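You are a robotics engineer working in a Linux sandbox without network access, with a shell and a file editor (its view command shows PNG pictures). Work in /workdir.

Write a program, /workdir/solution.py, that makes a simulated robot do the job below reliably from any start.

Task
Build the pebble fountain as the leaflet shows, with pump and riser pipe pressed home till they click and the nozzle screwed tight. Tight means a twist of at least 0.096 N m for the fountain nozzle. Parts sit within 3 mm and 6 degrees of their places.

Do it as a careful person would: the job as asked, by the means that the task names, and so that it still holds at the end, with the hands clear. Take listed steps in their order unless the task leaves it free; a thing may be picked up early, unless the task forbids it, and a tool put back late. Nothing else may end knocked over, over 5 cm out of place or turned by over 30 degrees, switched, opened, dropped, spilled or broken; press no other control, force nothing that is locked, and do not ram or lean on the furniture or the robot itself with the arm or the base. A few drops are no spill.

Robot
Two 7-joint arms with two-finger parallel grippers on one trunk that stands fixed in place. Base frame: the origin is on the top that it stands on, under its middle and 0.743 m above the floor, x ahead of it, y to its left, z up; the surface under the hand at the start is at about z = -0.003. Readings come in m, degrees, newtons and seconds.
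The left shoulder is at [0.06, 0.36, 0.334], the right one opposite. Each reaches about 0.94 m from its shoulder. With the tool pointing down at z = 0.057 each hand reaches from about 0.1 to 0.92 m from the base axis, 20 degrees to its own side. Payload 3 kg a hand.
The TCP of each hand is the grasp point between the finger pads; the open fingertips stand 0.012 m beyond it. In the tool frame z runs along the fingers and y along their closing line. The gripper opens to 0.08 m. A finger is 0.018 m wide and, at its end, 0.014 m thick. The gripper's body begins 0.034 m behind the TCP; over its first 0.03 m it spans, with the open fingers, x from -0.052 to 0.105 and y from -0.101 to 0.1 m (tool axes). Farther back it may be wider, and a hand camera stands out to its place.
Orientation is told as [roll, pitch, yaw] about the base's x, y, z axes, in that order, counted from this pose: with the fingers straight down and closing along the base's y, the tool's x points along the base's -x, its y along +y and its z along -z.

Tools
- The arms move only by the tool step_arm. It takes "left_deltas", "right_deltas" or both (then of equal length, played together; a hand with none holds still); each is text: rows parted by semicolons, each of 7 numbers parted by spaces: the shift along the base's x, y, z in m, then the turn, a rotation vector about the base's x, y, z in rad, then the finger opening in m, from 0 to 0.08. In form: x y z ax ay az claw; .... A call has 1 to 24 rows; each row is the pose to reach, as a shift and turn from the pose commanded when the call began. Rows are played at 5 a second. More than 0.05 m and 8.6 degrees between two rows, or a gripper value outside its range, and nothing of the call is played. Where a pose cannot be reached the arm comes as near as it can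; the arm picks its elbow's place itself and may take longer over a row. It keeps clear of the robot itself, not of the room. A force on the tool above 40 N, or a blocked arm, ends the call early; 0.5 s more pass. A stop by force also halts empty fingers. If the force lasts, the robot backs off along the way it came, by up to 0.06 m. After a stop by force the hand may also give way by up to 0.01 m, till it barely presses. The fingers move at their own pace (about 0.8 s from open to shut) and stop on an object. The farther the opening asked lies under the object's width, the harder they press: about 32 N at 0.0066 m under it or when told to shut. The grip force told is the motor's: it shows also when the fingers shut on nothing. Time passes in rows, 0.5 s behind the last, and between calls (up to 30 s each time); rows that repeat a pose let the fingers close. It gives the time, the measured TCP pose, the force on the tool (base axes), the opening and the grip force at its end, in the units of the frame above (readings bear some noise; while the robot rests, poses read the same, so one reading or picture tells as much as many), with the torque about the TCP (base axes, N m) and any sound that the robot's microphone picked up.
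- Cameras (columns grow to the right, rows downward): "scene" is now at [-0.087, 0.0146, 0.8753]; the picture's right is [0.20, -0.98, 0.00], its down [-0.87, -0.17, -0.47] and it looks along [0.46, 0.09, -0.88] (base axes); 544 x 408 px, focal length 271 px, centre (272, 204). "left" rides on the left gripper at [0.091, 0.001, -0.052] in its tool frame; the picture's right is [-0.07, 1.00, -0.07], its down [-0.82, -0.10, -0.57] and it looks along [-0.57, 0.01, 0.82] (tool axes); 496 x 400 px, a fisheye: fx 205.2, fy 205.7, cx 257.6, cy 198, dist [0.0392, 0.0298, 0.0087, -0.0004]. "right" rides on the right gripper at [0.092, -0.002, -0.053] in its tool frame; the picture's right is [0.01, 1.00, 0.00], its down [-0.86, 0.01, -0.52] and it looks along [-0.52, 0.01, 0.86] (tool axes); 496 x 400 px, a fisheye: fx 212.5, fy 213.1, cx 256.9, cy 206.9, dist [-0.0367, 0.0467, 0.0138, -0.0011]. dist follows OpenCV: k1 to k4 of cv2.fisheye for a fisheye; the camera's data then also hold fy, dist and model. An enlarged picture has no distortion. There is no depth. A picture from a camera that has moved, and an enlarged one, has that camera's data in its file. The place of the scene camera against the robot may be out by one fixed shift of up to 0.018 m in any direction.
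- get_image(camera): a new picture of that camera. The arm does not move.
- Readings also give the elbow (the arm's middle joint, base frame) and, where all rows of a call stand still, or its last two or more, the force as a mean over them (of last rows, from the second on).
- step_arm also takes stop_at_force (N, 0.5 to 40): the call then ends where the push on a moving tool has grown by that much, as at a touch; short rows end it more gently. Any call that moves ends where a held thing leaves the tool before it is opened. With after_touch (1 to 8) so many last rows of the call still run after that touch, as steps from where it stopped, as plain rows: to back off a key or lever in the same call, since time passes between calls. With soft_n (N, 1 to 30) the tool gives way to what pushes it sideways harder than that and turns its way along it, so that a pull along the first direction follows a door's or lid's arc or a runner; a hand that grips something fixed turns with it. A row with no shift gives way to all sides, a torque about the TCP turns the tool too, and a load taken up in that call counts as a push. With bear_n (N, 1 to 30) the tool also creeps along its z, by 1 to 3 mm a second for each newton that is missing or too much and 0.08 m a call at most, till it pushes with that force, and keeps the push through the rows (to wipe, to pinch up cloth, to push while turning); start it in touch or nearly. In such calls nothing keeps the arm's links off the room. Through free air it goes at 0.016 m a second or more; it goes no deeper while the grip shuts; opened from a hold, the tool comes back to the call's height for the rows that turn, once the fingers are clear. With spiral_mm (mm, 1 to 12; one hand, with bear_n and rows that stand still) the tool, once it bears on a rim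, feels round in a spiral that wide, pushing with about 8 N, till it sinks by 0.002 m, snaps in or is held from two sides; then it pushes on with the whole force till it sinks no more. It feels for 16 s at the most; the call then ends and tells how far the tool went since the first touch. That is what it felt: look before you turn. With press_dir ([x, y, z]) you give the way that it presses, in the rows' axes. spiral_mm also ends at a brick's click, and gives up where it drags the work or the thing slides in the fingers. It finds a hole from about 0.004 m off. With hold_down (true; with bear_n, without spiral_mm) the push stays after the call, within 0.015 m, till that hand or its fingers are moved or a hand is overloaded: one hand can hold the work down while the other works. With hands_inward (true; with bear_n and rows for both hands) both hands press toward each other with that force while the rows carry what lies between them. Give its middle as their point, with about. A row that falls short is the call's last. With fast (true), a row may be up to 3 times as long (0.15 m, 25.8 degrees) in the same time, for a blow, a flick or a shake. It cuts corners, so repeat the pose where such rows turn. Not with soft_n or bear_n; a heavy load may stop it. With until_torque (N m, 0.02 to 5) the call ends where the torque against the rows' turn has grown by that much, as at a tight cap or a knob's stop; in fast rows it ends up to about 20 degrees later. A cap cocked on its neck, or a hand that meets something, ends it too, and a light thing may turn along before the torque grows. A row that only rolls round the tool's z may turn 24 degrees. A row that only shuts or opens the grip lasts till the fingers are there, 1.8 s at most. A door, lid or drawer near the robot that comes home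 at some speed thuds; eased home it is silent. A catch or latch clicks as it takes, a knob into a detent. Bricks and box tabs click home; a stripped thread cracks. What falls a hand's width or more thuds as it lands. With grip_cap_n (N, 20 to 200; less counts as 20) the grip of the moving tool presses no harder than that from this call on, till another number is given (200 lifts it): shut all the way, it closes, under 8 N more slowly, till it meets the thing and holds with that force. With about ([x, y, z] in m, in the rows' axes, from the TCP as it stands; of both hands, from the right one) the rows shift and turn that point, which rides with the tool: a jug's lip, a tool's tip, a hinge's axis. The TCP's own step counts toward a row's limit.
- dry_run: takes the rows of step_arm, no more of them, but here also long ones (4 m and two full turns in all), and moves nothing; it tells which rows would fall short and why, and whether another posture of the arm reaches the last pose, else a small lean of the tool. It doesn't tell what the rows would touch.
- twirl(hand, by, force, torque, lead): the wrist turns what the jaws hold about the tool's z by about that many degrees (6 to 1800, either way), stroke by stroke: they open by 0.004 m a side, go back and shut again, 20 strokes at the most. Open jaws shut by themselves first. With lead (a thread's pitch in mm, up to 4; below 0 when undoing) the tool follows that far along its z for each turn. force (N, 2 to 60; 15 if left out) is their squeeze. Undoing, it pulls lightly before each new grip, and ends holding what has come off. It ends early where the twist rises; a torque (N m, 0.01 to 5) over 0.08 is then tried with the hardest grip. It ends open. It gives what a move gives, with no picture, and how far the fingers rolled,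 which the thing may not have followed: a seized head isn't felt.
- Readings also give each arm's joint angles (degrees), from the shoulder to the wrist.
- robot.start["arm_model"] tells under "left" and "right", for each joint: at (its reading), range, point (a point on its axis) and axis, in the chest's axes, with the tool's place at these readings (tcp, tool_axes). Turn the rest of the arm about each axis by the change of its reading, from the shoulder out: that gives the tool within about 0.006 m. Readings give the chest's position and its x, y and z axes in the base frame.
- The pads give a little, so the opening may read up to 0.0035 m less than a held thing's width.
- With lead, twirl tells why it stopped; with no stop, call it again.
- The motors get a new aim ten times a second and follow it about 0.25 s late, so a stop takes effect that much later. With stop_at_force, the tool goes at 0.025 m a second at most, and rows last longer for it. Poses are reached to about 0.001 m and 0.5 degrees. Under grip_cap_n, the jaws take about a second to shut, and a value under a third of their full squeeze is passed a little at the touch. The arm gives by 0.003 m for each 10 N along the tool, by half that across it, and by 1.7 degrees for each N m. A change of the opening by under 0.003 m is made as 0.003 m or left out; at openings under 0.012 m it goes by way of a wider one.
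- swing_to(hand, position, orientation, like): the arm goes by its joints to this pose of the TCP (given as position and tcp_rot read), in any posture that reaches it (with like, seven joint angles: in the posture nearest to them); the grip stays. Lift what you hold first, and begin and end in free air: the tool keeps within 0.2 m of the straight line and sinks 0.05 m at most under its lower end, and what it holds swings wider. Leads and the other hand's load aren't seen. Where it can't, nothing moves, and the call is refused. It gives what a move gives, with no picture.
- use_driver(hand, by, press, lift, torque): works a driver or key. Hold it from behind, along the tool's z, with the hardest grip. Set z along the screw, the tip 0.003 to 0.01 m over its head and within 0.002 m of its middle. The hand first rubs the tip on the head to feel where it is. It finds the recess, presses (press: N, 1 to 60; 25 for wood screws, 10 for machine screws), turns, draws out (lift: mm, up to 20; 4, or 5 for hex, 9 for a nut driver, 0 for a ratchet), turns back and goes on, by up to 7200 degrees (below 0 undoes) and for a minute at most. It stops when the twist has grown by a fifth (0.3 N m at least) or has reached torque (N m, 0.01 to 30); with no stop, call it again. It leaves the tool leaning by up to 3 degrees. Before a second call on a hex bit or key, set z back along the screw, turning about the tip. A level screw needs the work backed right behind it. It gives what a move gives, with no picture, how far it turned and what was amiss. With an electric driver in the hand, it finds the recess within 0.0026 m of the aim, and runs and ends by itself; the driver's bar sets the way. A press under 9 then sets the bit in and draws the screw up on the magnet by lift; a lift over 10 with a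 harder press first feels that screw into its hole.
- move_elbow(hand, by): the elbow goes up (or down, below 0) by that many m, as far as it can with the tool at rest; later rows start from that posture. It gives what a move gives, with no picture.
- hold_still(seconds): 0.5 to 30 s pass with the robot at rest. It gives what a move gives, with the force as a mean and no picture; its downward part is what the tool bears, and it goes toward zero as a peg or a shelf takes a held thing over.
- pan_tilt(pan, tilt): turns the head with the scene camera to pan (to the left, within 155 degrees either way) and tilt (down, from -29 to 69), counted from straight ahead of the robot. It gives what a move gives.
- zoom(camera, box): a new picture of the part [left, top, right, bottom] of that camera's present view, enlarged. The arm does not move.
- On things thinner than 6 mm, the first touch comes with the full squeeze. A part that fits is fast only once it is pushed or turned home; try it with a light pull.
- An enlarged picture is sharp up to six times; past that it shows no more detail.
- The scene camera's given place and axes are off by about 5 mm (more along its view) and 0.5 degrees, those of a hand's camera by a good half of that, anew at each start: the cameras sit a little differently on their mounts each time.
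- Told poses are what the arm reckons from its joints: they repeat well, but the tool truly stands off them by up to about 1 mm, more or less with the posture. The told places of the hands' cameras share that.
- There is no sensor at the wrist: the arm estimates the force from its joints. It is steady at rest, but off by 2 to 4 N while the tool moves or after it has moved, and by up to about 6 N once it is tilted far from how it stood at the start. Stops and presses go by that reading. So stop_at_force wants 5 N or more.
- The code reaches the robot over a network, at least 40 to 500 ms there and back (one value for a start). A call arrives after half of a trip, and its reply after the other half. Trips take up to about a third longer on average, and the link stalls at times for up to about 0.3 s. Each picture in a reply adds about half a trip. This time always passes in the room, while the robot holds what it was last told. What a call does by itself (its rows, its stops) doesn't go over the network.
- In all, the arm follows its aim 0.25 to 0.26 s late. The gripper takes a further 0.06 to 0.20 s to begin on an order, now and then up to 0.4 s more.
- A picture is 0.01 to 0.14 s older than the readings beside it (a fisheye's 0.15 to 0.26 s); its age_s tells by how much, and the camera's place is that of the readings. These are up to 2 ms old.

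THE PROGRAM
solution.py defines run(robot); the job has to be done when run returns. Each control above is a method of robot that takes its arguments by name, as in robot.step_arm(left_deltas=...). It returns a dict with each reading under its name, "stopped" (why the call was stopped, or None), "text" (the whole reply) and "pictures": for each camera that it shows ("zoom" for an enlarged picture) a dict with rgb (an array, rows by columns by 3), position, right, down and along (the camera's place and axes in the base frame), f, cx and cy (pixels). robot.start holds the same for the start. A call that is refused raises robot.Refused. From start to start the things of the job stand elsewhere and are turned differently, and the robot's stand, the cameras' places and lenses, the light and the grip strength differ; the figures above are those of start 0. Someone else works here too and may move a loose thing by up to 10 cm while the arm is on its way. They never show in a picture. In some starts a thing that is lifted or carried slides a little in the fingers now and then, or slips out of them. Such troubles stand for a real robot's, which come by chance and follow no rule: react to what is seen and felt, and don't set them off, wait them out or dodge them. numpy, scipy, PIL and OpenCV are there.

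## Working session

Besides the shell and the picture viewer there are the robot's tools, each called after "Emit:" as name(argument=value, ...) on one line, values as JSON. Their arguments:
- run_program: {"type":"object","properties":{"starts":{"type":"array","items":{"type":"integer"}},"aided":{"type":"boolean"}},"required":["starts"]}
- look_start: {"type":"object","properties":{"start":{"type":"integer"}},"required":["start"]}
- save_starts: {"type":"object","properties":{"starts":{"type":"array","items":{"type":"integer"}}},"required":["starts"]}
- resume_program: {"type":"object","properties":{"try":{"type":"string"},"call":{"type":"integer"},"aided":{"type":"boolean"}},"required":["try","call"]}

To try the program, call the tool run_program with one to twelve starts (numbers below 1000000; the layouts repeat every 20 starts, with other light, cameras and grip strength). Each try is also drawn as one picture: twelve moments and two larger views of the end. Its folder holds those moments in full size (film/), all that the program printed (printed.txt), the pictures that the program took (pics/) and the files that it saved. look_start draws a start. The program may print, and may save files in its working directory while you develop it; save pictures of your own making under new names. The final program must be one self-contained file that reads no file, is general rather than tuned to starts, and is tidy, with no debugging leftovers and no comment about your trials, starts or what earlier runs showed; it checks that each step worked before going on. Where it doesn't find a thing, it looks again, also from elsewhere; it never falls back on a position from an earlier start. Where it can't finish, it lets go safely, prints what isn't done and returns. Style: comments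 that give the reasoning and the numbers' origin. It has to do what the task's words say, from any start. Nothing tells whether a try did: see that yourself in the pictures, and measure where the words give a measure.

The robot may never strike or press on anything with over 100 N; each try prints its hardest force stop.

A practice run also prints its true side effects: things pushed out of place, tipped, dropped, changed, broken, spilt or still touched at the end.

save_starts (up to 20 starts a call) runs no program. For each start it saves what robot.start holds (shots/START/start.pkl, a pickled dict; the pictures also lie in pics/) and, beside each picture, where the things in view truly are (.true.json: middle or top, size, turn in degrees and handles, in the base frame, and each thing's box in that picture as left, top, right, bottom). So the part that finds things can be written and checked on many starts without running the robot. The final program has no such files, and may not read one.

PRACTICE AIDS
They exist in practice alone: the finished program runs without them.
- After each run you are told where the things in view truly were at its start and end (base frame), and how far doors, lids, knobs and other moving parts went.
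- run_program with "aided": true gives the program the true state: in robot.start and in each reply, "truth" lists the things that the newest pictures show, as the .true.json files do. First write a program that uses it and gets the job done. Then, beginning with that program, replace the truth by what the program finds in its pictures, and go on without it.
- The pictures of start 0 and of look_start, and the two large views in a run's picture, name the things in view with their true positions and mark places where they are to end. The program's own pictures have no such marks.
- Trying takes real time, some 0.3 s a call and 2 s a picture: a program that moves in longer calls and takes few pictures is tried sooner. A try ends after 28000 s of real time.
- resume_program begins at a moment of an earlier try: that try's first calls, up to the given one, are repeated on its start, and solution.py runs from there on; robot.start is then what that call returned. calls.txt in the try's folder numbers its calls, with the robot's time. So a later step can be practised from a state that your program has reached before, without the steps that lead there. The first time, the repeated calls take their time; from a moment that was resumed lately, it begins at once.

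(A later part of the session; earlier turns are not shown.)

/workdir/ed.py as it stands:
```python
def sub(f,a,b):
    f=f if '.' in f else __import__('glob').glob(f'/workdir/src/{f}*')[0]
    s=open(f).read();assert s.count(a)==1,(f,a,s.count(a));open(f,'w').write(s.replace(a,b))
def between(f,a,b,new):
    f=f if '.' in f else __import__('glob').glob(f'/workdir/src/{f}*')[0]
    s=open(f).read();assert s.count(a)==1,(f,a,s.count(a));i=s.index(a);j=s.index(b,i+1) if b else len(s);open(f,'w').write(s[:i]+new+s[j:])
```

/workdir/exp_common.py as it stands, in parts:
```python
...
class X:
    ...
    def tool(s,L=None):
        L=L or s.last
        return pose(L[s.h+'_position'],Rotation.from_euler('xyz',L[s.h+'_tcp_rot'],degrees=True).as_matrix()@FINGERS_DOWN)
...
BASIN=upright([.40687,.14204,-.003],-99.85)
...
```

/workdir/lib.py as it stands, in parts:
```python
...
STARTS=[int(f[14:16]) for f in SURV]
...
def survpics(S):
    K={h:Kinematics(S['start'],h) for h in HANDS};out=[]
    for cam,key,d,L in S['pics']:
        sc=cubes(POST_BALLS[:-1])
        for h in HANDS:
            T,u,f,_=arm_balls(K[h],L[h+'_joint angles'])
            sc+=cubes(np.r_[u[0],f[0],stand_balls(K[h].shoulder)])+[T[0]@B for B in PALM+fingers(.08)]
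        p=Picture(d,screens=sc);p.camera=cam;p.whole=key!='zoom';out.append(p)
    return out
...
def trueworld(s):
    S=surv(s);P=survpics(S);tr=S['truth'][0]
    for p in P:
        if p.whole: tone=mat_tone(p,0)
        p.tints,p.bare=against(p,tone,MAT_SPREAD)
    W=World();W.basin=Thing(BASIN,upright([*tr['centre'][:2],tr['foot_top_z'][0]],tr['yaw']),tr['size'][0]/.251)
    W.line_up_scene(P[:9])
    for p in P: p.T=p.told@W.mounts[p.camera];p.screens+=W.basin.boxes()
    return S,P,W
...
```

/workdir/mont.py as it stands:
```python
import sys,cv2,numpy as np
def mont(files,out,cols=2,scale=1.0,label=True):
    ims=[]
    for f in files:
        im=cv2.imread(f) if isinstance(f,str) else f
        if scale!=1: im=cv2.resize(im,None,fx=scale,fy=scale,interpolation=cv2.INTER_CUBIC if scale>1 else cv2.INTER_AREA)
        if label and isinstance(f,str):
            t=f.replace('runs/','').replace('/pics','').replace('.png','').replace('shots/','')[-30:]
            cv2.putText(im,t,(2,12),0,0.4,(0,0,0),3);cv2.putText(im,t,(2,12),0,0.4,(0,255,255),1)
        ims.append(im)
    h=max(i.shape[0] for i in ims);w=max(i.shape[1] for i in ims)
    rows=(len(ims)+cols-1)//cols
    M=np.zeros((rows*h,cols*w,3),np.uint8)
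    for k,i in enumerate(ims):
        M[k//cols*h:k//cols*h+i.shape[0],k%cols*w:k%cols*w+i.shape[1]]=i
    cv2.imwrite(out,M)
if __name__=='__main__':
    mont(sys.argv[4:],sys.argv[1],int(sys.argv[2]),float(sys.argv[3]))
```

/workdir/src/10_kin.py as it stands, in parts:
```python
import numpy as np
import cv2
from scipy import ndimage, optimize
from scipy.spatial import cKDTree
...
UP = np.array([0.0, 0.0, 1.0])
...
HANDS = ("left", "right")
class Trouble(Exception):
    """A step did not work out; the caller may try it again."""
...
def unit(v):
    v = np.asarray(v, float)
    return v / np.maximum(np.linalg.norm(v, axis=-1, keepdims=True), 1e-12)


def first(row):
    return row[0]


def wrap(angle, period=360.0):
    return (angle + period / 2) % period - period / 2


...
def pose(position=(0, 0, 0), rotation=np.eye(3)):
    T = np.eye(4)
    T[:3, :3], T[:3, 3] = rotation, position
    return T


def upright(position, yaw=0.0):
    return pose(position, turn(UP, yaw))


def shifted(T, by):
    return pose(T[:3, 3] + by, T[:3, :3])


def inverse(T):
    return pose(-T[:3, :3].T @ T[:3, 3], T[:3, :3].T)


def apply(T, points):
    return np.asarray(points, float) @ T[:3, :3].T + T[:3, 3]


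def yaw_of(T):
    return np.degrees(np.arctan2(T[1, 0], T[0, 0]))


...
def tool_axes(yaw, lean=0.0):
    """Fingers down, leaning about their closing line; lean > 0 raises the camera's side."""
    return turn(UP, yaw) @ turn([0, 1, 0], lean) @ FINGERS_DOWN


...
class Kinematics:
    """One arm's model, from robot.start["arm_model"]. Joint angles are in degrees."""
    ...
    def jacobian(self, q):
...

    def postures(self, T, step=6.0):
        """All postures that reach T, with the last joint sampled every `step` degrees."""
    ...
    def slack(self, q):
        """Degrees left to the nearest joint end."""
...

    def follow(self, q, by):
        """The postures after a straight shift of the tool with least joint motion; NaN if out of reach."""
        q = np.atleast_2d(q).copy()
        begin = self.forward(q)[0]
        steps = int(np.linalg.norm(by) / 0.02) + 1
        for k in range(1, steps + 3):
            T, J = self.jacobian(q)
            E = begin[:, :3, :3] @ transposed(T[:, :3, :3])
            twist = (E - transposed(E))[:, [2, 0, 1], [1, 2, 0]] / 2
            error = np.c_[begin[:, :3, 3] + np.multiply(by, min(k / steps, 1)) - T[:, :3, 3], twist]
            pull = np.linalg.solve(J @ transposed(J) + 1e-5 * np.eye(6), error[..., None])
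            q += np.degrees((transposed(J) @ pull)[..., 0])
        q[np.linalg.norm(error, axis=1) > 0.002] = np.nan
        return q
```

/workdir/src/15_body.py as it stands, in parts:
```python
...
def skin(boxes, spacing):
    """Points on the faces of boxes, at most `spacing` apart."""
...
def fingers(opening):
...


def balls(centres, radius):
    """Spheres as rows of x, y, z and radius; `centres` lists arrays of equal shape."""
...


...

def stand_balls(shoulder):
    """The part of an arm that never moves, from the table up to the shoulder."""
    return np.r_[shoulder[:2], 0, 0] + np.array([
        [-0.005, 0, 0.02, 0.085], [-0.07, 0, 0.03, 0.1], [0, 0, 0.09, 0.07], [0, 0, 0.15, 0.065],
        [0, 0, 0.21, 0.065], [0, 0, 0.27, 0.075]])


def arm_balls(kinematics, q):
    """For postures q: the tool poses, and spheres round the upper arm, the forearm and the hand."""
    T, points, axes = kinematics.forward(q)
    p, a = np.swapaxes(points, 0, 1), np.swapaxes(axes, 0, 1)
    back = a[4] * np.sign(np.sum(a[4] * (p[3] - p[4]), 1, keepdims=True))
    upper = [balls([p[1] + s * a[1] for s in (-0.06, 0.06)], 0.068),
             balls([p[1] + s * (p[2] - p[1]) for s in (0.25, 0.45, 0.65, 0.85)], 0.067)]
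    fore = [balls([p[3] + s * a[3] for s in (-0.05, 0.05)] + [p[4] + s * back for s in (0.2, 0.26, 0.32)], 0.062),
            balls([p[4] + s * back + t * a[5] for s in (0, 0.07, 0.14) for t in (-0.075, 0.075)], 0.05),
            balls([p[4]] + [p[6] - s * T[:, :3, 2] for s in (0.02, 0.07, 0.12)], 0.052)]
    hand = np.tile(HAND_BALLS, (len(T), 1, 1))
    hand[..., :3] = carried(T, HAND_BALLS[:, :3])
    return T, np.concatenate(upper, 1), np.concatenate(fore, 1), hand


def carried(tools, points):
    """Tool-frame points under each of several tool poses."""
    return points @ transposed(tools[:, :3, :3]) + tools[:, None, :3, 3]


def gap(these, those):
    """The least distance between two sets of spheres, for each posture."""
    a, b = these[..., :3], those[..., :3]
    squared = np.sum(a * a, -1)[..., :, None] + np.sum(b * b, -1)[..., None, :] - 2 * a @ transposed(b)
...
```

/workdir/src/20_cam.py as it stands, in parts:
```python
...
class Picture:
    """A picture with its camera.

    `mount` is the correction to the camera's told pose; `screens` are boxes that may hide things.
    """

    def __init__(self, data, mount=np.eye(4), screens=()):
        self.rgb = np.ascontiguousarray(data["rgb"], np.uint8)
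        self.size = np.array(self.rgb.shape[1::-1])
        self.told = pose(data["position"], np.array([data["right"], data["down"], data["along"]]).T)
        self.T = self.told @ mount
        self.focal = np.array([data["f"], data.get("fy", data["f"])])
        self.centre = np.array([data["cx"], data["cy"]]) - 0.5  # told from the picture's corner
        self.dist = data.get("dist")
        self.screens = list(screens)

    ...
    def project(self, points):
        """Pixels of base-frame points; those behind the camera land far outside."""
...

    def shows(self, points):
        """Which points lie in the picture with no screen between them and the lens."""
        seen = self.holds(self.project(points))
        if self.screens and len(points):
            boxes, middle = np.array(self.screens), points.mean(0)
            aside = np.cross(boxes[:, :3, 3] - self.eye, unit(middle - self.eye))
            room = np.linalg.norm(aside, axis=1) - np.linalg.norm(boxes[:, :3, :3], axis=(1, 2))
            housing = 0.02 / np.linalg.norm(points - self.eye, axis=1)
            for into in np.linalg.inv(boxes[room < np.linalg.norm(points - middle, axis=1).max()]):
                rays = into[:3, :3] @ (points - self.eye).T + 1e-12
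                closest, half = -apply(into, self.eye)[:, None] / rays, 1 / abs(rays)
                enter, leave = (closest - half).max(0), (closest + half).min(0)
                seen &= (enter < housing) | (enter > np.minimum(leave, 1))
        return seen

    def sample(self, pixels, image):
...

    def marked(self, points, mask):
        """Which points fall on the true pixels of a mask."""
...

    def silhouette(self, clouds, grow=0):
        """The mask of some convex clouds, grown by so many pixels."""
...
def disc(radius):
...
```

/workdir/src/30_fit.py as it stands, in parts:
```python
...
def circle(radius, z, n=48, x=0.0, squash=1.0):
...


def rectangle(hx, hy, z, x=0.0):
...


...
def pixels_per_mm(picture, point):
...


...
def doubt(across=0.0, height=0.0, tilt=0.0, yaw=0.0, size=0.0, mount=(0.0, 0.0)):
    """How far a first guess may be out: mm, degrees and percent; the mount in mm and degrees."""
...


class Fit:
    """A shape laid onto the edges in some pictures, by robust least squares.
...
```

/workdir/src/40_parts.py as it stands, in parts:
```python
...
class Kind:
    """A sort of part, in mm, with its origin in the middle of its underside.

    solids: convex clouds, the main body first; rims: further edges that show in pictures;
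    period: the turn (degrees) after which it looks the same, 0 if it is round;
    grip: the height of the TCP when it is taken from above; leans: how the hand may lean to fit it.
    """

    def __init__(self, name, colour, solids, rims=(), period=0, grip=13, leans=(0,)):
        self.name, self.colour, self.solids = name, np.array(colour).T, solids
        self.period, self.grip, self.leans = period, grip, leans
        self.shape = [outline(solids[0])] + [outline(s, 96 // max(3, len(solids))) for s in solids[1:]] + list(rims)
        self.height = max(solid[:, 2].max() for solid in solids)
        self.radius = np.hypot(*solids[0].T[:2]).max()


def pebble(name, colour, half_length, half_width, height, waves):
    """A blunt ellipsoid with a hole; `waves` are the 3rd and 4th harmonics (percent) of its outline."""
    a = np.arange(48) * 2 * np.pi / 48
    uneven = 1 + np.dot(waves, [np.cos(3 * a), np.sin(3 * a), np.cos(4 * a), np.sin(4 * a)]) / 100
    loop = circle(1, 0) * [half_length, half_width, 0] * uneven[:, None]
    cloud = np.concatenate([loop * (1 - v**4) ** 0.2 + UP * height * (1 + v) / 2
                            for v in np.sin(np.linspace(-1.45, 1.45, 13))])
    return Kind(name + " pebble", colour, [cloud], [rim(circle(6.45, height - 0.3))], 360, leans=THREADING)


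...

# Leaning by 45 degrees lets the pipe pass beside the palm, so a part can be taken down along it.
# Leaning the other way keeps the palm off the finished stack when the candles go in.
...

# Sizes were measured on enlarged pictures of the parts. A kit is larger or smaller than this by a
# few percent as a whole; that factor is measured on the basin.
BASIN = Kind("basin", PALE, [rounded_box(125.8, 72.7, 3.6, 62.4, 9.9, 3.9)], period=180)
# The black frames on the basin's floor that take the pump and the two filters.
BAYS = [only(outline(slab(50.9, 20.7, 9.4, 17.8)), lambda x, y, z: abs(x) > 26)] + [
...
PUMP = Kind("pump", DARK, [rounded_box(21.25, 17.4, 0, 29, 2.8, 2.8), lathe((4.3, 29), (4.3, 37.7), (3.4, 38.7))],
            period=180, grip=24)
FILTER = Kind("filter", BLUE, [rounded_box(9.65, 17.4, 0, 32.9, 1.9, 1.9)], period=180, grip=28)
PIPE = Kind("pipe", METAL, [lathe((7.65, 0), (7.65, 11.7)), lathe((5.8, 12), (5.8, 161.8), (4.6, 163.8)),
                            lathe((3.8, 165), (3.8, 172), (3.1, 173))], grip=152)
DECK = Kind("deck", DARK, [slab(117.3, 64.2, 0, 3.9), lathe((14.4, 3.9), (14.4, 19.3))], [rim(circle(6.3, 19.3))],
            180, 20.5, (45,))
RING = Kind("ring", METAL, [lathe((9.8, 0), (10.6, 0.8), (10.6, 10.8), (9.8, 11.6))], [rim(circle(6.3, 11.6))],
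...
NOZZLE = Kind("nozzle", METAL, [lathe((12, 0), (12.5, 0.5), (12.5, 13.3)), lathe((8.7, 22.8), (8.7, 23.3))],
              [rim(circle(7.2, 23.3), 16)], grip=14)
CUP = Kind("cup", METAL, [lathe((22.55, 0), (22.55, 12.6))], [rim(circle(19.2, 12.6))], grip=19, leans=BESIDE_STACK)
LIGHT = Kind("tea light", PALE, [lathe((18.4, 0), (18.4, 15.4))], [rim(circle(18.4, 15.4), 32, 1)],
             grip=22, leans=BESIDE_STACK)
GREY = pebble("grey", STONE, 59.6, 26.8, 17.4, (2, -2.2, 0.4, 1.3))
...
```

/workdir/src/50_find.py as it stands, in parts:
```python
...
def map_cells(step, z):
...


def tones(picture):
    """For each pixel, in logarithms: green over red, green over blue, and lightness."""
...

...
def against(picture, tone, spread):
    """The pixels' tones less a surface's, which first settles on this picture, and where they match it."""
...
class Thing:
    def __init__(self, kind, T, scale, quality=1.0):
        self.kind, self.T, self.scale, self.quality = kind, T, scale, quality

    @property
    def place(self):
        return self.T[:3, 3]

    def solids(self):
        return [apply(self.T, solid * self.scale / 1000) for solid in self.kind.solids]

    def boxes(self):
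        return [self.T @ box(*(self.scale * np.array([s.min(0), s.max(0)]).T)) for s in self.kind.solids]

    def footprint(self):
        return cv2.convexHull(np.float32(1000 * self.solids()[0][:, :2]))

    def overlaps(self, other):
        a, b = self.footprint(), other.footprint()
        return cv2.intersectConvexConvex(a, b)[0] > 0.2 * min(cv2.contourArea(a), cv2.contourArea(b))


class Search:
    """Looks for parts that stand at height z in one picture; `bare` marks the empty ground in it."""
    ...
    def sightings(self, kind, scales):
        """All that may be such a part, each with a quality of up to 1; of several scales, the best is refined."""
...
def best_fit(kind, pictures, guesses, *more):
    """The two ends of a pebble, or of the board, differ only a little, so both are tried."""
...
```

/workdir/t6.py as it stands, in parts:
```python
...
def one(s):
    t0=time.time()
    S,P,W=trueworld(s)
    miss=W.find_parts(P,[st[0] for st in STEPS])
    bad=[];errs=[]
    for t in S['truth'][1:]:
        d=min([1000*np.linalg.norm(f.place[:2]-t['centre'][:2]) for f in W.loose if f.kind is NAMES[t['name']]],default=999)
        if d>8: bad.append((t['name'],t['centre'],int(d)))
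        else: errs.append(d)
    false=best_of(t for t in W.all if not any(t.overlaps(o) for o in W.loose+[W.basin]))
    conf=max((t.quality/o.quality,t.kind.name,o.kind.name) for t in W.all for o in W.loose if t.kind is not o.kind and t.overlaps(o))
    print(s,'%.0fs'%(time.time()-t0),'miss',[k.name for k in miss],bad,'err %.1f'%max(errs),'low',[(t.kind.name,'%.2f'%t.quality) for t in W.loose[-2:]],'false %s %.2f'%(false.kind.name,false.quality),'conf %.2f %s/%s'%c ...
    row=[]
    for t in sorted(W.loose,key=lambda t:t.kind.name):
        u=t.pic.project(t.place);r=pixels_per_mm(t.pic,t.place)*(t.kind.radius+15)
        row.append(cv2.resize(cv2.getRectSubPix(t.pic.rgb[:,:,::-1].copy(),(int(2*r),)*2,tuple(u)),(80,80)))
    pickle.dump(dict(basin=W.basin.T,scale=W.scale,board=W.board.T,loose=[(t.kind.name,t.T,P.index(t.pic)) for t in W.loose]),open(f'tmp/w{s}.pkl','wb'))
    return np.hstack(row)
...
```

View /workdir/tmp/a.png

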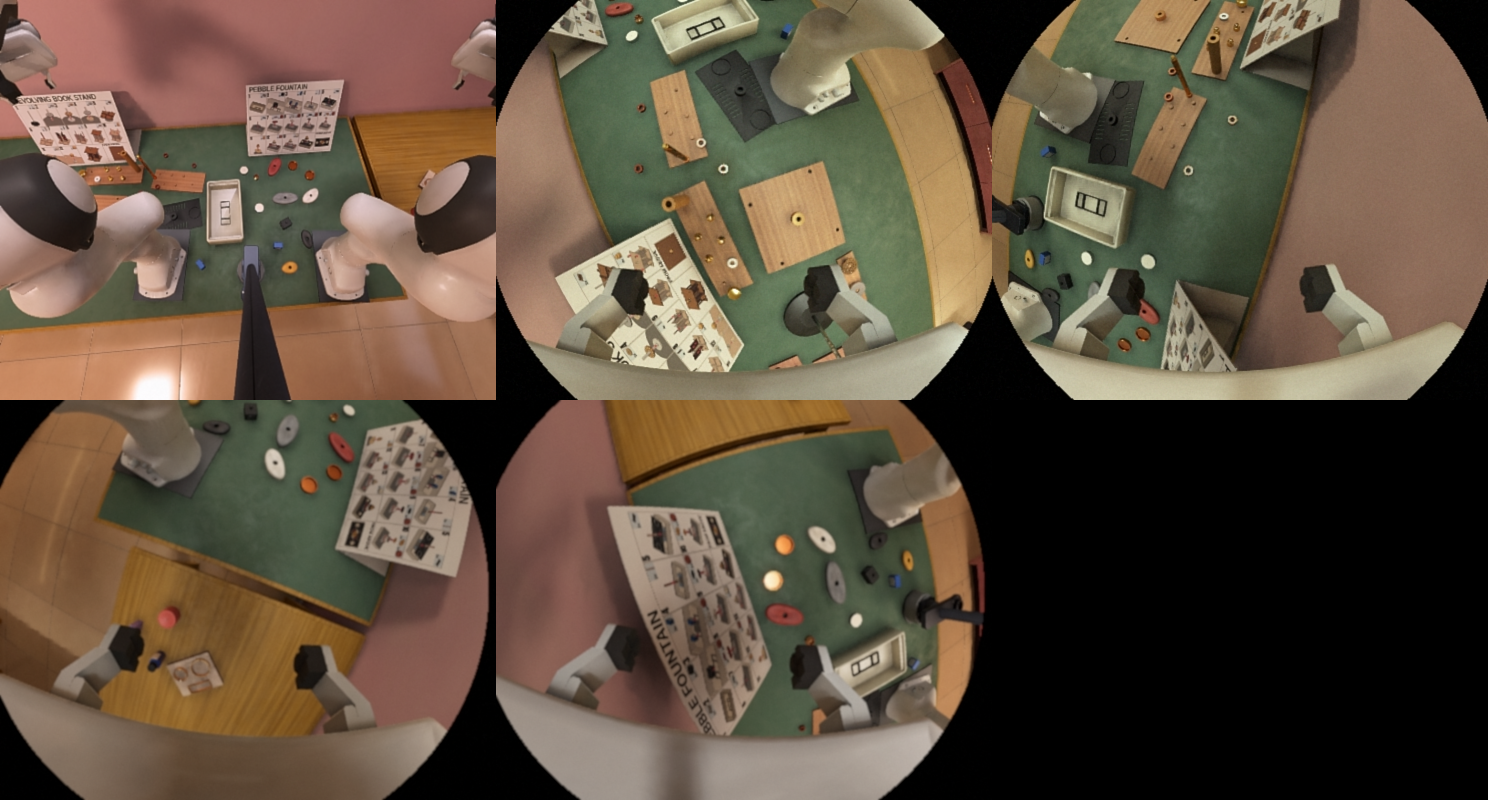

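```bash
cd /workdir && export OPENBLAS_NUM_THREADS=1 && cat > src/55_world.py <<'EOF'


# ---------------------------------------------------------------- what is where

# Qualities of sightings. Chance matches reach about 0.3, so anything under SURE needs a close look.
LEAST_QUALITY, SURE = 0.15, 0.35
TALLEST = 0.32  # m: the leaflets stand higher than anything else on the table


def best_of(things):
    return max(things, key=lambda thing: thing.quality, default=None)


def distinct(sightings):
    """The best sighting of each thing, best first."""
    kept = []
    for thing in sorted(sightings, key=lambda thing: -thing.quality):
        if thing.quality > LEAST_QUALITY and not any(thing.overlaps(other) for other in kept):
            kept.append(thing)
    return kept


def share_out(sightings, kinds):
    """Give each entry of `kinds` the thing that, over all pictures, looks most like it."""
    groups = [[other for other in sightings if other.overlaps(thing)] for thing in distinct(sightings)]
    likeness = np.zeros((len(groups), len(kinds)))
    for row, group in zip(likeness, groups):
        row[:] = [sum(thing.quality**2 for thing in group if thing.kind is kind) for kind in kinds]
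        row *= best_of(group).quality**2 / row.max()
    return [best_of(thing for thing in groups[i] if thing.kind is kinds[j])
            for i, j in zip(*optimize.linear_sum_assignment(-likeness)) if likeness[i, j] > LEAST_QUALITY**2]


class World:
    """What the program knows of the table, the cameras and the state of the build."""

    def __init__(self):
        self.mounts = {camera: np.eye(4) for camera in HANDS + ("scene",)}
        self.basin = self.board = self.clutter = None
        self.loose = []
        self.mistaken = []  # sightings that a close look did not bear out
        self.done = 0       # how many of the steps

    @property
    def table(self):
        return self.basin.place[2] if self.basin else 0.0  # the robot stands on the table's level

    @property
    def scale(self):
        return self.basin.scale

    def seated(self, step):
        """The part of a step where it belongs."""
        kind, x, z, yaw = step
        return Thing(kind, self.basin.T @ upright(np.array([x, 0, z]) * self.scale / 1000, yaw), self.scale)

    def built(self):
        return [self.seated(step) for step in STEPS[:self.done]]

    def things(self):
        return [thing for thing in (self.basin, self.board, *self.built(), *self.loose) if thing]

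    def spot_basin(self, pictures, scales):
        """The best sighting of the basin, the same way round as before.

        At first its x axis is taken to the robot's right, as the leaflet shows it to a reader."""
        seen = best_of(thing for picture in pictures
                       for thing in Search(picture, picture.bare, self.table).sightings(BASIN, scales))
        if seen is None or seen.quality < LEAST_QUALITY:
            raise Trouble("the basin is not to be seen")
        before = yaw_of(self.basin.T) if self.basin else -90
        seen.T, seen.quality = upright(seen.place, before + wrap(yaw_of(seen.T) - before, 180)), 1.0
        return seen

    def line_up_scene(self, whole, tiles):
        """Correct the scene camera's place by the basin, which the hands have measured."""
        seen = self.spot_basin([whole], self.scale * np.array([0.97, 1, 1.03]))
        eye = self.basin.place + (whole.eye - seen.place) * self.scale / seen.scale
        for tile in tiles:
            tile.T = pose(eye, whole.T[:3, :3])
        Fit(BASIN.shape + BAYS, tiles, self.basin.T, self.scale, doubt(mount=(10, 0.3)))
        self.mounts["scene"] = inverse(tiles[0].told) @ tiles[0].T

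    def searches_on(self, thing, height, pictures):
        """Searches for what stands on the flat top of a thing."""
        top = apply(thing.T, rectangle(*thing.kind.solids[0].max(0)[:2], height) * self.scale / 1000)
        spots = top[2] + np.random.default_rng(0).random((200, 2)) @ (top[[1, 3]] - top[2])
        for picture in pictures:
            seen = spots[picture.shows(spots)]
            if len(seen) > 20:
                tone = np.median(picture.sample(picture.project(seen)[None], tones(picture))[0], 0)
                bare = picture.bare | picture.silhouette([top]) & against(picture, tone, WOOD_SPREAD)[1]
                # The thing's own narrow sides are ground, too.
                bare = cv2.morphologyEx(np.uint8(bare), cv2.MORPH_CLOSE, disc(2.5 * pixels_per_mm(picture, seen[0])))
                yield Search(picture, bare > 0, top[0, 2], top)

    def find_board(self, searches, pictures):
        """Other kits have such boards as well; ours is the one with the pipe on it."""
        found = []
        for board in distinct(thing for search in searches for thing in search.sightings(BOARD, [self.scale]))[:3]:
            board.T = best_fit(BOARD, pictures, [board.T], self.scale, doubt(5, yaw=3), 6).T
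            pipes = [pipe.quality for search in self.searches_on(board, BOARD_TOP, pictures)
                     for pipe in search.sightings(PIPE, [self.scale])]
            board.quality += 2 * max(pipes, default=0) + bool(self.board and self.board.overlaps(board))
            found.append(board)
        if not found:
            raise Trouble("the board that holds the pipe is not to be seen")
        self.board = best_of(found)

    def find_parts(self, pictures):
        """Find a loose part for each step that is still to do, as far as the pictures show them."""
        kinds = [step[0] for step in STEPS[self.done:]]
        on_mat = [Search(picture, picture.bare, self.table) for picture in pictures]
        close = [picture for picture in pictures if not picture.whole]
        self.find_board(on_mat, close)
        on_board = list(self.searches_on(self.board, BOARD_TOP, close))
        found = []
        for kind in dict.fromkeys(kinds):
            ruled_out = [self.basin] + [thing for thing in self.mistaken if thing.kind is kind]
            for search in on_mat + on_board:
                if kind is DECK or not search.picture.whole:
                    found += [thing for thing in search.sightings(kind, [self.scale])
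                              if thing.overlaps(self.board) == (search in on_board)
                              and not any(map(thing.overlaps, ruled_out))]
        self.all = found  #DEV
        self.loose = share_out(found, kinds)

    def map_clutter(self, pictures):
        """Whatever is not known counts as tall, until a picture shows ground or a known thing behind it."""
        cells = map_cells(COARSE, self.table).reshape(-1, 3)
        heights = np.full(len(cells), TALLEST, np.float32)
        known = [solid for thing in self.things() if thing.quality > SURE for solid in thing.solids()]
        for picture in pictures:
            size = pixels_per_mm(picture, picture.eye * [1, 1, 0])
            clear = picture.bare | picture.silhouette(known, 2 + 9 * size)
            # Widening by half a cell keeps thin rods from slipping between the cells.
            clear = cv2.erode(np.uint8(clear), disc(6 * size)) > 0
            for level in np.arange(0, TALLEST, COARSE):
                cut = np.flatnonzero(heights > level)
                cut = cut[picture.marked(cells[cut] + level * UP, clear)]
                heights[cut[picture.shows(cells[cut] + level * UP, picture.robot)]] = level
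        self.clutter = heights.reshape(map_cells(COARSE, 0).shape[:2])

    def surroundings(self):
        """Heights above the table on the coarse map: the clutter, and the wall along the mat's far edge."""
        cells = map_cells(COARSE, 0)[..., :2]
        patches = ndimage.label(ndimage.binary_opening(self.clutter == 0, iterations=2))[0]
        near = patches[(patches > 0) & (abs(cells[..., 0] - 0.25) < 0.2)]
        mat = cv2.approxPolyDP(cv2.convexHull(np.float32(cells[np.isin(patches, near)])), COARSE, True)[:, 0]
        normals = (np.roll(mat, -1, 0) - mat)[:, ::-1] * [1, -1]
        ahead = unit(normals[np.argmax(normals[:, 0])])
        axes = np.array([ahead, ahead[::-1] * [-1, 1]]).T
        beyond, before = cells @ axes - (mat @ axes).max(0), (mat @ axes).min(0) - cells @ axes
        heights = self.clutter.copy()
        # Nothing stands on the table's rim, in the gap beside it or on the robot's side of it.
        heights[(before[..., 0] > -0.03) | (abs(before[..., 1] - 0.02) < 0.06)] = 0
        for x, y, radius in ROBOT_FEET:
            heights[np.linalg.norm(cells - [x, y], axis=2) < radius] = 0
        heights[beyond[..., 0] > 0] = 9
        return heights
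EOF
cat > src/60_plan.py <<'EOF'


# ---------------------------------------------------------------- planning

PARKED = np.array([-35.0, -35, 0, 130, 0, 85, 0])  # folded up and swung outward, for either arm
AT_EASE = np.array([0.0, 20, 0, 120, 0, 60, -45])
HOVER = 0.09    # m above its work from where a hand takes its first look
PLAY = 0.004    # m between a part and each open finger
NO_LOAD = np.zeros((0, 4))
YAWS = np.arange(0, 360, 15)

# Where a hand works: the tool's pose, the height above it at which swings end, and the postures up there.
Station = namedtuple("Station", "tool rise postures strain")
Move = namedtuple("Move", "cost arm part goal take leave")


@lru_cache(maxsize=None)
def hand_skin(opening_mm):
    """Points on the hand, and the room (m) to be left under each: only the fingers feel a touch."""
    palm, pads = skin(PALM, 0.008), skin(fingers(opening_mm / 1000), 0.005)
    return np.r_[palm, pads], np.r_[np.full(len(palm), 0.003), np.zeros(len(pads))]


def look_up(heights, step, points):
    cell = np.clip(np.rint((points[..., :2] - MAP_FROM) / step), 0, np.array(heights.shape) - 1).astype(int)
    return heights[cell[..., 0], cell[..., 1]]


def stamp(heights, cloud, margin):
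    hull = cv2.convexHull(np.float32(cloud[:, :2]))
    grown = (hull + circle(margin, 0, 12)[:, :2] - MAP_FROM).reshape(-1, 2)
    corners = cv2.convexHull(np.int32(16 * grown[:, ::-1] / FINE))
    cv2.fillConvexPoly(heights, corners, cloud[:, 2].max() + 0.0005, shift=4)


def load_balls(part, tool):
    """Spheres round a held part, in the tool's frame."""
    points = apply(inverse(tool), skin(part.boxes(), 0.02))
    return balls(list(0.025 * np.unique(np.rint(points / 0.025), axis=0)), 0.02)


def opening_for(part):
    return max(0.028, part.kind.width * part.scale / 1000 + 2 * PLAY)


def grip_on(part, yaw, lean):
    """The tool's pose with the fingers' lowest edge at the part's grip height, beside its middle."""
    a = np.radians(abs(lean))
    height = part.kind.grip * part.scale / 1000 + FINGER_TIP * np.cos(a) + FINGER_HALF_WIDTH * np.sin(a)
    # 3 mm toward the wrist at full lean: that centres the pads' lowest corners, and the pipe passes the palm.
    return part.T @ upright([0, 0, 0], yaw) @ pose([0.003 * lean / 45, 0, height], tool_axes(0, lean))


def equivalents(thing):
    """All poses in which a part looks as it does in this one."""
    return [thing.T @ upright([0, 0, 0], yaw) for yaw in YAWS if yaw % (thing.kind.period or 1) == 0]


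class Planner:
    """Plans against a map of heights, so a hand that is clear at its work is clear all the way up."""

    def __init__(self, world, arms, leave_out=None):
        self.world, self.arms = world, arms
        self.floors, self.known = {}, {}
        ratio = round(COARSE / FINE)
        rough = world.table + cv2.dilate(world.surroundings(), disc(1))
        self.heights = np.float32(look_up(rough, COARSE, map_cells(FINE, 0)))
        if world.basin:
            stamp(self.heights, world.basin.solids()[0], 0.002)
            for hollow in HOLLOWS:
                stamp(self.heights, apply(world.basin.T, hollow * world.scale / 1000), 0)
        # Loose things have only been seen from afar, to about 5 mm.
        solids = [(solid[:, 2].max(), solid, margin)
                  for things, margin in ((world.built(), 0.0015), ([world.board] + world.loose, 0.004))
                  for thing in things if thing not in (None, leave_out) for solid in thing.solids()]
        tops = np.full_like(self.heights, world.table)
        for _, solid, margin in sorted(solids, key=first):
            stamp(tops, solid, margin)
        self.heights = np.maximum(self.heights, tops)
        self.coarse = cv2.dilate(self.heights, np.ones((ratio, ratio), np.uint8))[::ratio, ::ratio]

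    def lift_needed(self, tool, opening):
        points, room = hand_skin(round(1000 * opening))
        points = apply(tool, points)
        return max(0.0, np.max(look_up(self.heights, FINE, points) + room - points[:, 2]))

    def aloft(self, spheres):
        """For each posture: do all spheres keep about 15 mm off everything on the map?"""
        clear = np.ones(len(spheres), bool)
        sizes = np.rint((spheres[:1, :, 3].ravel() + 0.015) / COARSE).astype(int)
        for size in set(sizes):
            if size not in self.floors:
                steps = np.arange(-size, size + 1)
                bowl = COARSE * np.sqrt(np.maximum(size**2 - steps**2 - steps[:, None]**2, 0))
                self.floors[size] = ndimage.grey_dilation(self.coarse, footprint=disc(size), structure=bowl)
            these = spheres[:, sizes == size]
            clear &= np.all(these[..., 2] > look_up(self.floors[size], COARSE, these), 1)
        return clear

    def clear(self, arm, q, load=None):
        """Which postures keep off the room and the robot. Without `load`, the hand may be down at its work."""
        T, upper, fore = arm_balls(arm.kinematics, q)
        hand = hand_balls(T, NO_LOAD if load is None else load)
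        links = np.concatenate([upper, fore], 1)
        clear = (arm.kinematics.slack(q) > 4) & self.aloft(links) & (gap(links, arm.neighbours) > 0.015)
        clear &= (gap(hand, np.r_[arm.neighbours, arm.stand]) > 0) & (gap(hand, upper) > 0.01)
        return clear & (gap(fore, arm.stand) > 0.01) & (load is None or self.aloft(hand))

    def rise_needed(self, tool, least, load):
        """How far straight up the hand has to go before it may swing."""
        rises = least + np.arange(0, 0.4, 0.02)
        free = self.aloft(hand_balls(np.array([shifted(tool, rise * UP) for rise in rises]), load, 0.01))
        return rises[np.argmax(free)] if free.any() else 0.35

    def station(self, arm, tool, least=HOVER, load=NO_LOAD):
        """The postures from which this arm can go straight down to a pose; None if there are none."""
        key = arm, round(least, 3), len(load) > 0, tuple(np.round(tool, 3).ravel())
        if key not in self.known:
            kinematics, rise = arm.kinematics, self.rise_needed(tool, least, load)
            q = kinematics.postures(tool)
            strain = np.zeros(len(q))
            for lift, carrying in ((0, None), (rise / 2, None), (rise / 2, load)):
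                q = np.nan_to_num(kinematics.follow(q, lift * UP), nan=999)
                clear = self.clear(arm, q, carrying)
                q, strain = q[clear], np.maximum(strain[clear], kinematics.strain(q[clear], AT_EASE))
            failed = sum(np.allclose(tool, other, atol=0.1) for other in arm.failures)
            order = np.argsort(strain)[:8]
            self.known[key] = Station(tool, rise, q[order], strain.min() + 3 * failed) if len(q) else None
        return self.known[key]

    def route(self, arm, goals, load, rng):
        """Postures to pass, on straight lines in joint space, from the present one to one of the goals."""
        def passable(path):
            legs = [np.linspace(a, b, 2 + int(abs(b - a).max() / 2))[1:] for a, b in zip(path, path[1:])]
            return self.clear(arm, np.concatenate(legs), load).all()

        def raised(q, by):
            up = arm.kinematics.follow(q, by * UP)[0]
            return up if np.isfinite(up).all() else q

        for k in range(400):
            goal, by = goals[k // 4 % len(goals)], 0.1 * (k % 4)
            path = [arm.q, raised(arm.q, by), raised(goal, by), goal] if by else [arm.q, goal]
            if k >= 16:
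                middle = (path[len(path) // 2 - 1] + path[len(path) // 2]) / 2
                path.insert(len(path) // 2, middle + rng.random() * (PARKED - middle) + rng.normal(0, 15, 7))
            if passable(path):
                for skip in range(len(path) - 2, 0, -1):
                    if passable([path[skip - 1], path[skip + 1]]):
                        del path[skip]
                return path[1:]
        raise Trouble(f"the {arm.hand} arm finds no clear way")

    def transfer(self, part, goals, leans, most_drop=0.0, entry=-1.0):
        """The easiest way for one hand to bring a part to one of some poses, coming down from above `entry`."""
        opening, lifts = opening_for(part), {}

        def lift(tool):
            key = tuple(np.round(tool, 4).ravel())
            if key not in lifts:
                lifts[key] = self.lift_needed(tool, opening)
            return lifts[key]

        best = None
        for rank, lean in enumerate(leans):
            if best and best.cost < 4 + rank:  # easy enough: the later leans are second choices
                break
            for grip in (grip_on(part, yaw, lean) for yaw in YAWS if yaw % part.kind.grip_period == 0):
                if lift(grip) > 0:
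                    continue
                load = load_balls(part, grip)
                for arm, goal in product(self.arms, goals):
                    seat = goal @ inverse(part.T) @ grip
                    drop = lift(seat)
                    take = drop <= most_drop and self.station(arm, grip)
                    least = max(entry - goal[2, 3], 0) - drop + 0.05
                    leave = take and self.station(arm, shifted(seat, drop * UP), least, load)
                    if leave:
                        cost = take.strain + leave.strain + rank + 50 * drop
                        if not best or cost < best.cost:
                            best = Move(cost, arm, part, goal, take, leave)
        return best

    def free_spots(self, part):
        """Places on the bare mat where a part can be put down, the roomiest and handiest first."""
        cells = map_cells(COARSE, self.world.table)
        bare = self.coarse < self.world.table + 0.001
        for x, y, radius in ROBOT_FEET:
            bare &= np.linalg.norm(cells[..., :2] - [x, y], axis=2) > radius
        room = COARSE * ndimage.distance_transform_edt(bare & (self.world.clutter == 0))
        merit = np.minimum(room, 0.12) - 0.1 * np.linalg.norm(cells[..., :2] - [0.4, 0], axis=2)
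        merit[room < part.kind.radius / 1000 + 0.005] = -np.inf
        while np.isfinite(merit.max()):
            spot = cells.reshape(-1, 3)[merit.argmax()]
            yield spot
            merit[np.linalg.norm(cells - spot, axis=2) < 0.05] = -np.inf

    def fitting(self, part, seat):
        """A move that brings the part straight to its seat."""
        entry = max(thing.top for thing in [self.world.basin] + self.world.built() if thing.overlaps(seat))
        return self.transfer(part, equivalents(seat), part.kind.leans, part.kind.drop / 1000, entry)

    def staging(self, part, seat):
        """A move that lays the part where, and as, a hand can take it to its seat."""
        for spot in islice(self.free_spots(part), 15):
            for yaw in (0, 45, -45, 90, -90, 135, -135, 180)[:8 * part.kind.period // 360 or 1]:
                staged = Thing(part.kind, upright(spot, yaw_of(seat.T) + yaw), part.scale)
                move = self.transfer(part, equivalents(staged), (0, 20, -20, 45))
                if move and self.fitting(staged, seat):
                    return move
        return None
EOF
cat > tmp/e.py <<'EOF'
from ed import *
sub('10','import numpy as np\nimport cv2\n','from collections import namedtuple\nfrom functools import lru_cache\nfrom itertools import islice, product\n\nimport cv2\nimport numpy as np\n')
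sub('10','    def follow(self','''    def strain(self, q, easy):
        """About 1 for easy postures; it grows near joint ends and where the tool loses a freedom."""
        weakest = np.linalg.svd(self.jacobian(q)[1], compute_uv=False)[:, -1]
        return np.sum(((q - easy) / 120) ** 2, 1) + 12 / self.slack(q) + 0.06 / weakest

    def follow(self''')
sub('15','the upper arm, the forearm and the hand."""','the upper arm and the forearm."""')
between('15','    hand = np.tile(HAND_BALLS','def carried','''    return T, np.concatenate(upper, 1), np.concatenate(fore, 1)


def hand_balls(tools, load, grow=0.0):
    """Spheres round the hand and its load, for each of several tool poses."""
    spheres = np.tile(np.r_[HAND_BALLS, load] + [0, 0, 0, grow], (len(tools), 1, 1))
    spheres[..., :3] = carried(tools, spheres[..., :3])
    return spheres


''')
sub('15','''

def stand_balls''','''# Circles (x, y, radius) round the flat plates on which the arms and the post stand.
ROBOT_FEET = ((0.02, 0.36, 0.22), (0.02, -0.36, 0.22), (-0.02, 0, 0.13))


def stand_balls''')
sub('20','''`screens` are boxes that may hide things.''','''the boxes in `robot` and `screens` hide things.''')
sub('20','mount=np.eye(4), screens=()):','mount, robot, screens, whole):')
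sub('20','self.screens = list(screens)','self.robot, self.screens, self.whole = robot, robot + screens, whole\n        self.tints = self.bare = None')
sub('20','def shows(self, points):','def shows(self, points, screens=None):')
sub('20','if self.screens and len(points):','if len(points):')
sub('20','np.array(self.screens), points','np.array(screens or self.screens), points')
between('40','    grip: the height','        self.shape =','''    grip: the height of the fingertips on it; grip_period: the turn between ways to close them on it;
    leans: how the hand may lean to fit it; drop: how far it may slide into its seat by itself.
    """

    def __init__(self, name, colour, solids, rims=(), period=0, grip=1.2, grip_period=1, leans=(0,), drop=0):
        self.name, self.colour, self.solids = name, np.array(colour).T, solids
        self.period, self.grip, self.grip_period, self.leans, self.drop = period, grip, grip_period, leans, drop
        self.width = max(np.ptp(solid[:, 1]) for solid in solids if solid[:, 2].max() > grip)
''')
sub('40','360, leans=THREADING)','360,\n                grip_period=180, **THREADED)')
between('40','# Leaning by 45','# Sizes were','''# Leaning by 45 degrees lets the pipe pass beside the palm, up to the camera, so a part can be taken far
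# down along it. The lowest pebble has 40 mm left to slide.
THREADED = dict(leans=(45, 20, 0), drop=52)

''')
sub('40','Kind("basin", PALE,','Kind("basin", METAL,')
sub('40','# The black frames','# The room inside it, down to the ledges at its ends and to the frames on its floor.\nHOLLOWS = [rectangle(115, 62, 52.7), rectangle(105, 62, 17.8)]\n# The black frames')
sub('40','period=180, grip=24)','period=180, grip=14, grip_period=90)')
sub('40','period=180, grip=28)','period=180, grip=16, grip_period=180)')
sub('40','grip=152)','grip=140)')
sub('40','180, 20.5, (45,))','period=180, grip=5.6, leans=(45,), drop=68)')
sub('40','leans=THREADING)','**THREADED)')
sub('40','16)], grip=14)','16)], grip=2, leans=(45, 20, 0))')
sub('40','12.6))], grip=19, leans=BESIDE_STACK)','12.6))],\n           grip=4.6, leans=(45, -20))')
sub('40','grip=22, leans=BESIDE_STACK)','grip=7, leans=(45, -20), drop=4)')
sub('50','''    def solids(self)''','''    @property
    def top(self):
        return max(solid[:, 2].max() for solid in self.solids())

    def solids(self)''')
sub('lib.py','T,u,f,_=arm','T,u,f=arm')
sub('lib.py',"p=Picture(d,screens=sc);p.camera=cam;p.whole=key!='zoom'","p=Picture(d,np.eye(4),sc,[],key!='zoom');p.camera=cam")
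sub('lib.py',"W.line_up_scene(P[:9])","W.basin.T=upright(W.basin.place,-90+wrap(yaw_of(W.basin.T)+90,180));W.line_up_scene(P[0],P[1:9])")
sub('t6.py',"miss=W.find_parts(P,[st[0] for st in STEPS])","W.find_parts(P);miss=[st[0] for st in STEPS];[miss.remove(t.kind) for t in W.loose];W.loose.sort(key=lambda t:-t.quality);W.map_clutter([p for p in P if p.whole])")
sub('t6.py',",np.array(W.debug)","")
sub('t6.py',"loose=[(t.kind.name,t.T,P.index(t.pic))","clutter=W.clutter,start=S['start'],loose=[(t.kind.name,t.T,t.quality)")
EOF
PYTHONPATH=. python3 tmp/e.py && time python3 t6.py
```

```text
41 19s miss [] [] err 6.8 low [('pipe', '0.48'), ('yellow pebble', '0.37')] false filter 0.28 conf 0.58 ring/nozzle
40 22s miss [] [('grey pebble', [0.361, -0.14, 0.006], 9)] err 7.7 low [('pipe', '0.42'), ('nozzle', '0.36')] false filter 0.29 conf 1.39 ring/nozzle
42 23s miss [] [] err 4.3 low [('yellow pebble', '0.51'), ('cup', '0.43')] false pipe 0.25 conf 0.77 ring/nozzle
43 23s miss [] [('fountain deck', [0.174, 0.204, 0.007], 10)] err 5.0 low [('white pebble', '0.49'), ('cup', '0.46')] false filter 0.27 conf 0.81 ring/nozzle
44 22s miss [] [] err 4.8 low [('deck', '0.44'), ('nozzle', '0.40')] false pump 0.30 conf 0.93 ring/nozzle
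45 19s miss [] [] err 3.9 low [('cup', '0.38'), ('cup', '0.23')] false filter 0.28 conf 1.01 tea light/cup
46 22s miss [] [] err 7.3 low [('deck', '0.50'), ('grey pebble', '0.45')] false pump 0.23 conf 0.66 ring/nozzle
47 23s miss [] [] err 6.2 low [('grey pebble', '0.52'), ('pipe', '0.44')] false filter 0.29 conf 0.95 ring/nozzle
48 18s miss [] [] err 5.6 low [('nozzle', '0.46'), ('pipe', '0.45')] false filter 0.29 conf 0.66 ring/nozzle
49 25s miss [] [] err 4.4 low [('nozzle', '0.53'), ('yellow pebble', '0.49')] false ring 0.23 conf 0.84 ring/nozzle
52 22s miss [] [] err 4.0 low [('yellow pebble', '0.50'), ('grey pebble', '0.45')] false filter 0.27 conf 0.89 ring/nozzle
53 21s miss [] [] err 4.7 low [('pipe', '0.44'), ('deck', '0.41')] false filter 0.29 conf 0.79 ring/nozzle
54 22s miss [] [] err 5.6 low [('cup', '0.49'), ('pipe', '0.43')] false pump 0.30 conf 0.81 ring/nozzle
55 25s miss [] [] err 3.4 low [('yellow pebble', '0.45'), ('cup', '0.42')] false yellow pebble 0.26 conf 0.68 ring/nozzle
56 24s miss [] [] err 4.0 low [('nozzle', '0.52'), ('pipe', '0.49')] false yellow pebble 0.28 conf 0.78 ring/nozzle
57 22s miss [] [] err 4.7 low [('grey pebble', '0.48'), ('pipe', '0.37')] false filter 0.27 conf 0.87 ring/pipe
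58 21s miss [] [] err 7.2 low [('ring', '0.48'), ('white pebble', '0.48')] false filter 0.29 conf 0.96 ring/nozzle
59 17s miss [] [] err 4.7 low [('yellow pebble', '0.47'), ('pipe', '0.44')] false deck 0.20 conf 0.65 tea light/grey pebble
real	3m18.366s
user	6m28.902s
sys	0m1.087s
```

```bash
cd /workdir && export OPENBLAS_NUM_THREADS=1 && cat > tmp/e.py <<'EOF'
from ed import *
sub('40','        self.width = max(np.ptp(solid[:, 1]) for solid in solids if solid[:, 2].max() > grip)\n','')
between('60','def opening_for','def grip_on','''def width_across(part, tool):
    """How wide the part is where the fingers close on it."""
    tips = apply(tool, rectangle(FINGER_HALF_WIDTH, 0, FINGER_TIP))[:, 2].min()
    return max(np.ptp(solid @ tool[:3, 1]) for solid in part.solids() if solid[:, 2].max() > tips)


def opening_for(part, tool):
    return max(0.028, width_across(part, tool) + 2 * PLAY)


''')
between('60','        opening, lifts = opening_for','        best = None','')
sub('60','''                if lift(grip) > 0:''','''                opening = opening_for(part, grip)
                if self.lift_needed(grip, opening) > 0:''')
sub('60','drop = lift(seat)','drop = self.lift_needed(seat, opening)')
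between('60','    def lift_needed','    def aloft','''    def lift_needed(self, tool, opening):
        """How far the hand has to stay above this pose."""
        key = round(1000 * opening), tuple(np.round(tool, 4).ravel())
        if key not in self.known:
            points, room = hand_skin(key[0])
            points = apply(tool, points)
            self.known[key] = max(0.0, np.max(look_up(self.heights, FINE, points) + room - points[:, 2]))
        return self.known[key]

''')
open('lib.py','a').write('''
KINDS={k.name:k for k in {s[0] for s in STEPS}}
class FakeArm:
    def __init__(s,start,h):
        s.hand=h;s.kinematics=Kinematics(start,h);s.stand=stand_balls(s.kinematics.shoulder);s.failures=[];s.q=PARKED
        o=Kinematics(start,HANDS[h=='left']);T,u,f=arm_balls(o,PARKED)
        s.neighbours=np.r_[POST_BALLS,stand_balls(o.shoulder),u[0],f[0],hand_balls(T,NO_LOAD)[0]]
def loadworld(s):
    D=pickle.load(open(f'tmp/w{s}.pkl','rb'));W=World();W.basin=Thing(BASIN,D['basin'],D['scale']);W.board=Thing(BOARD,D['board'],W.scale);W.clutter=D['clutter']
    W.loose=[Thing(KINDS[n],T,W.scale,q) for n,T,q in D['loose']]
    return W,[FakeArm(D['start'],h) for h in HANDS]
def mapimg(pl):
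    h=np.clip((pl.heights-pl.world.table)/.35,0,1)**.5
    return cv2.applyColorMap(np.uint8(255*h),cv2.COLORMAP_TURBO)[::-1,::-1][50:620,100:1000]
''')
EOF
PYTHONPATH=. python3 tmp/e.py; cat > t7.py <<'EOF'
exec(open('lib.py').read())
ims=[]
for s in STARTS:
    W,A=loadworld(s);t=time.time();pl=Planner(W,A)
    ims.append(cv2.resize(mapimg(pl),None,fx=.42,fy=.42,interpolation=cv2.INTER_AREA))
print(time.time()-t)
for B in PALM[4:]: print(1000*apply(B,[[1,0,1],[1,0,-1],[-1,0,-1],[-1,0,1]])[:,[0,2]].ravel())
mont(ims,'tmp/a.png',4,1)
EOF
python3 t7.py
```

```text
0.03170895576477051
[  74.65  -65.81   80.34  -78.6    27.35 -102.19   21.66  -89.4 ]
[ 85.08 -41.13 108.5  -67.14  89.92 -83.87  66.5  -57.86]
```

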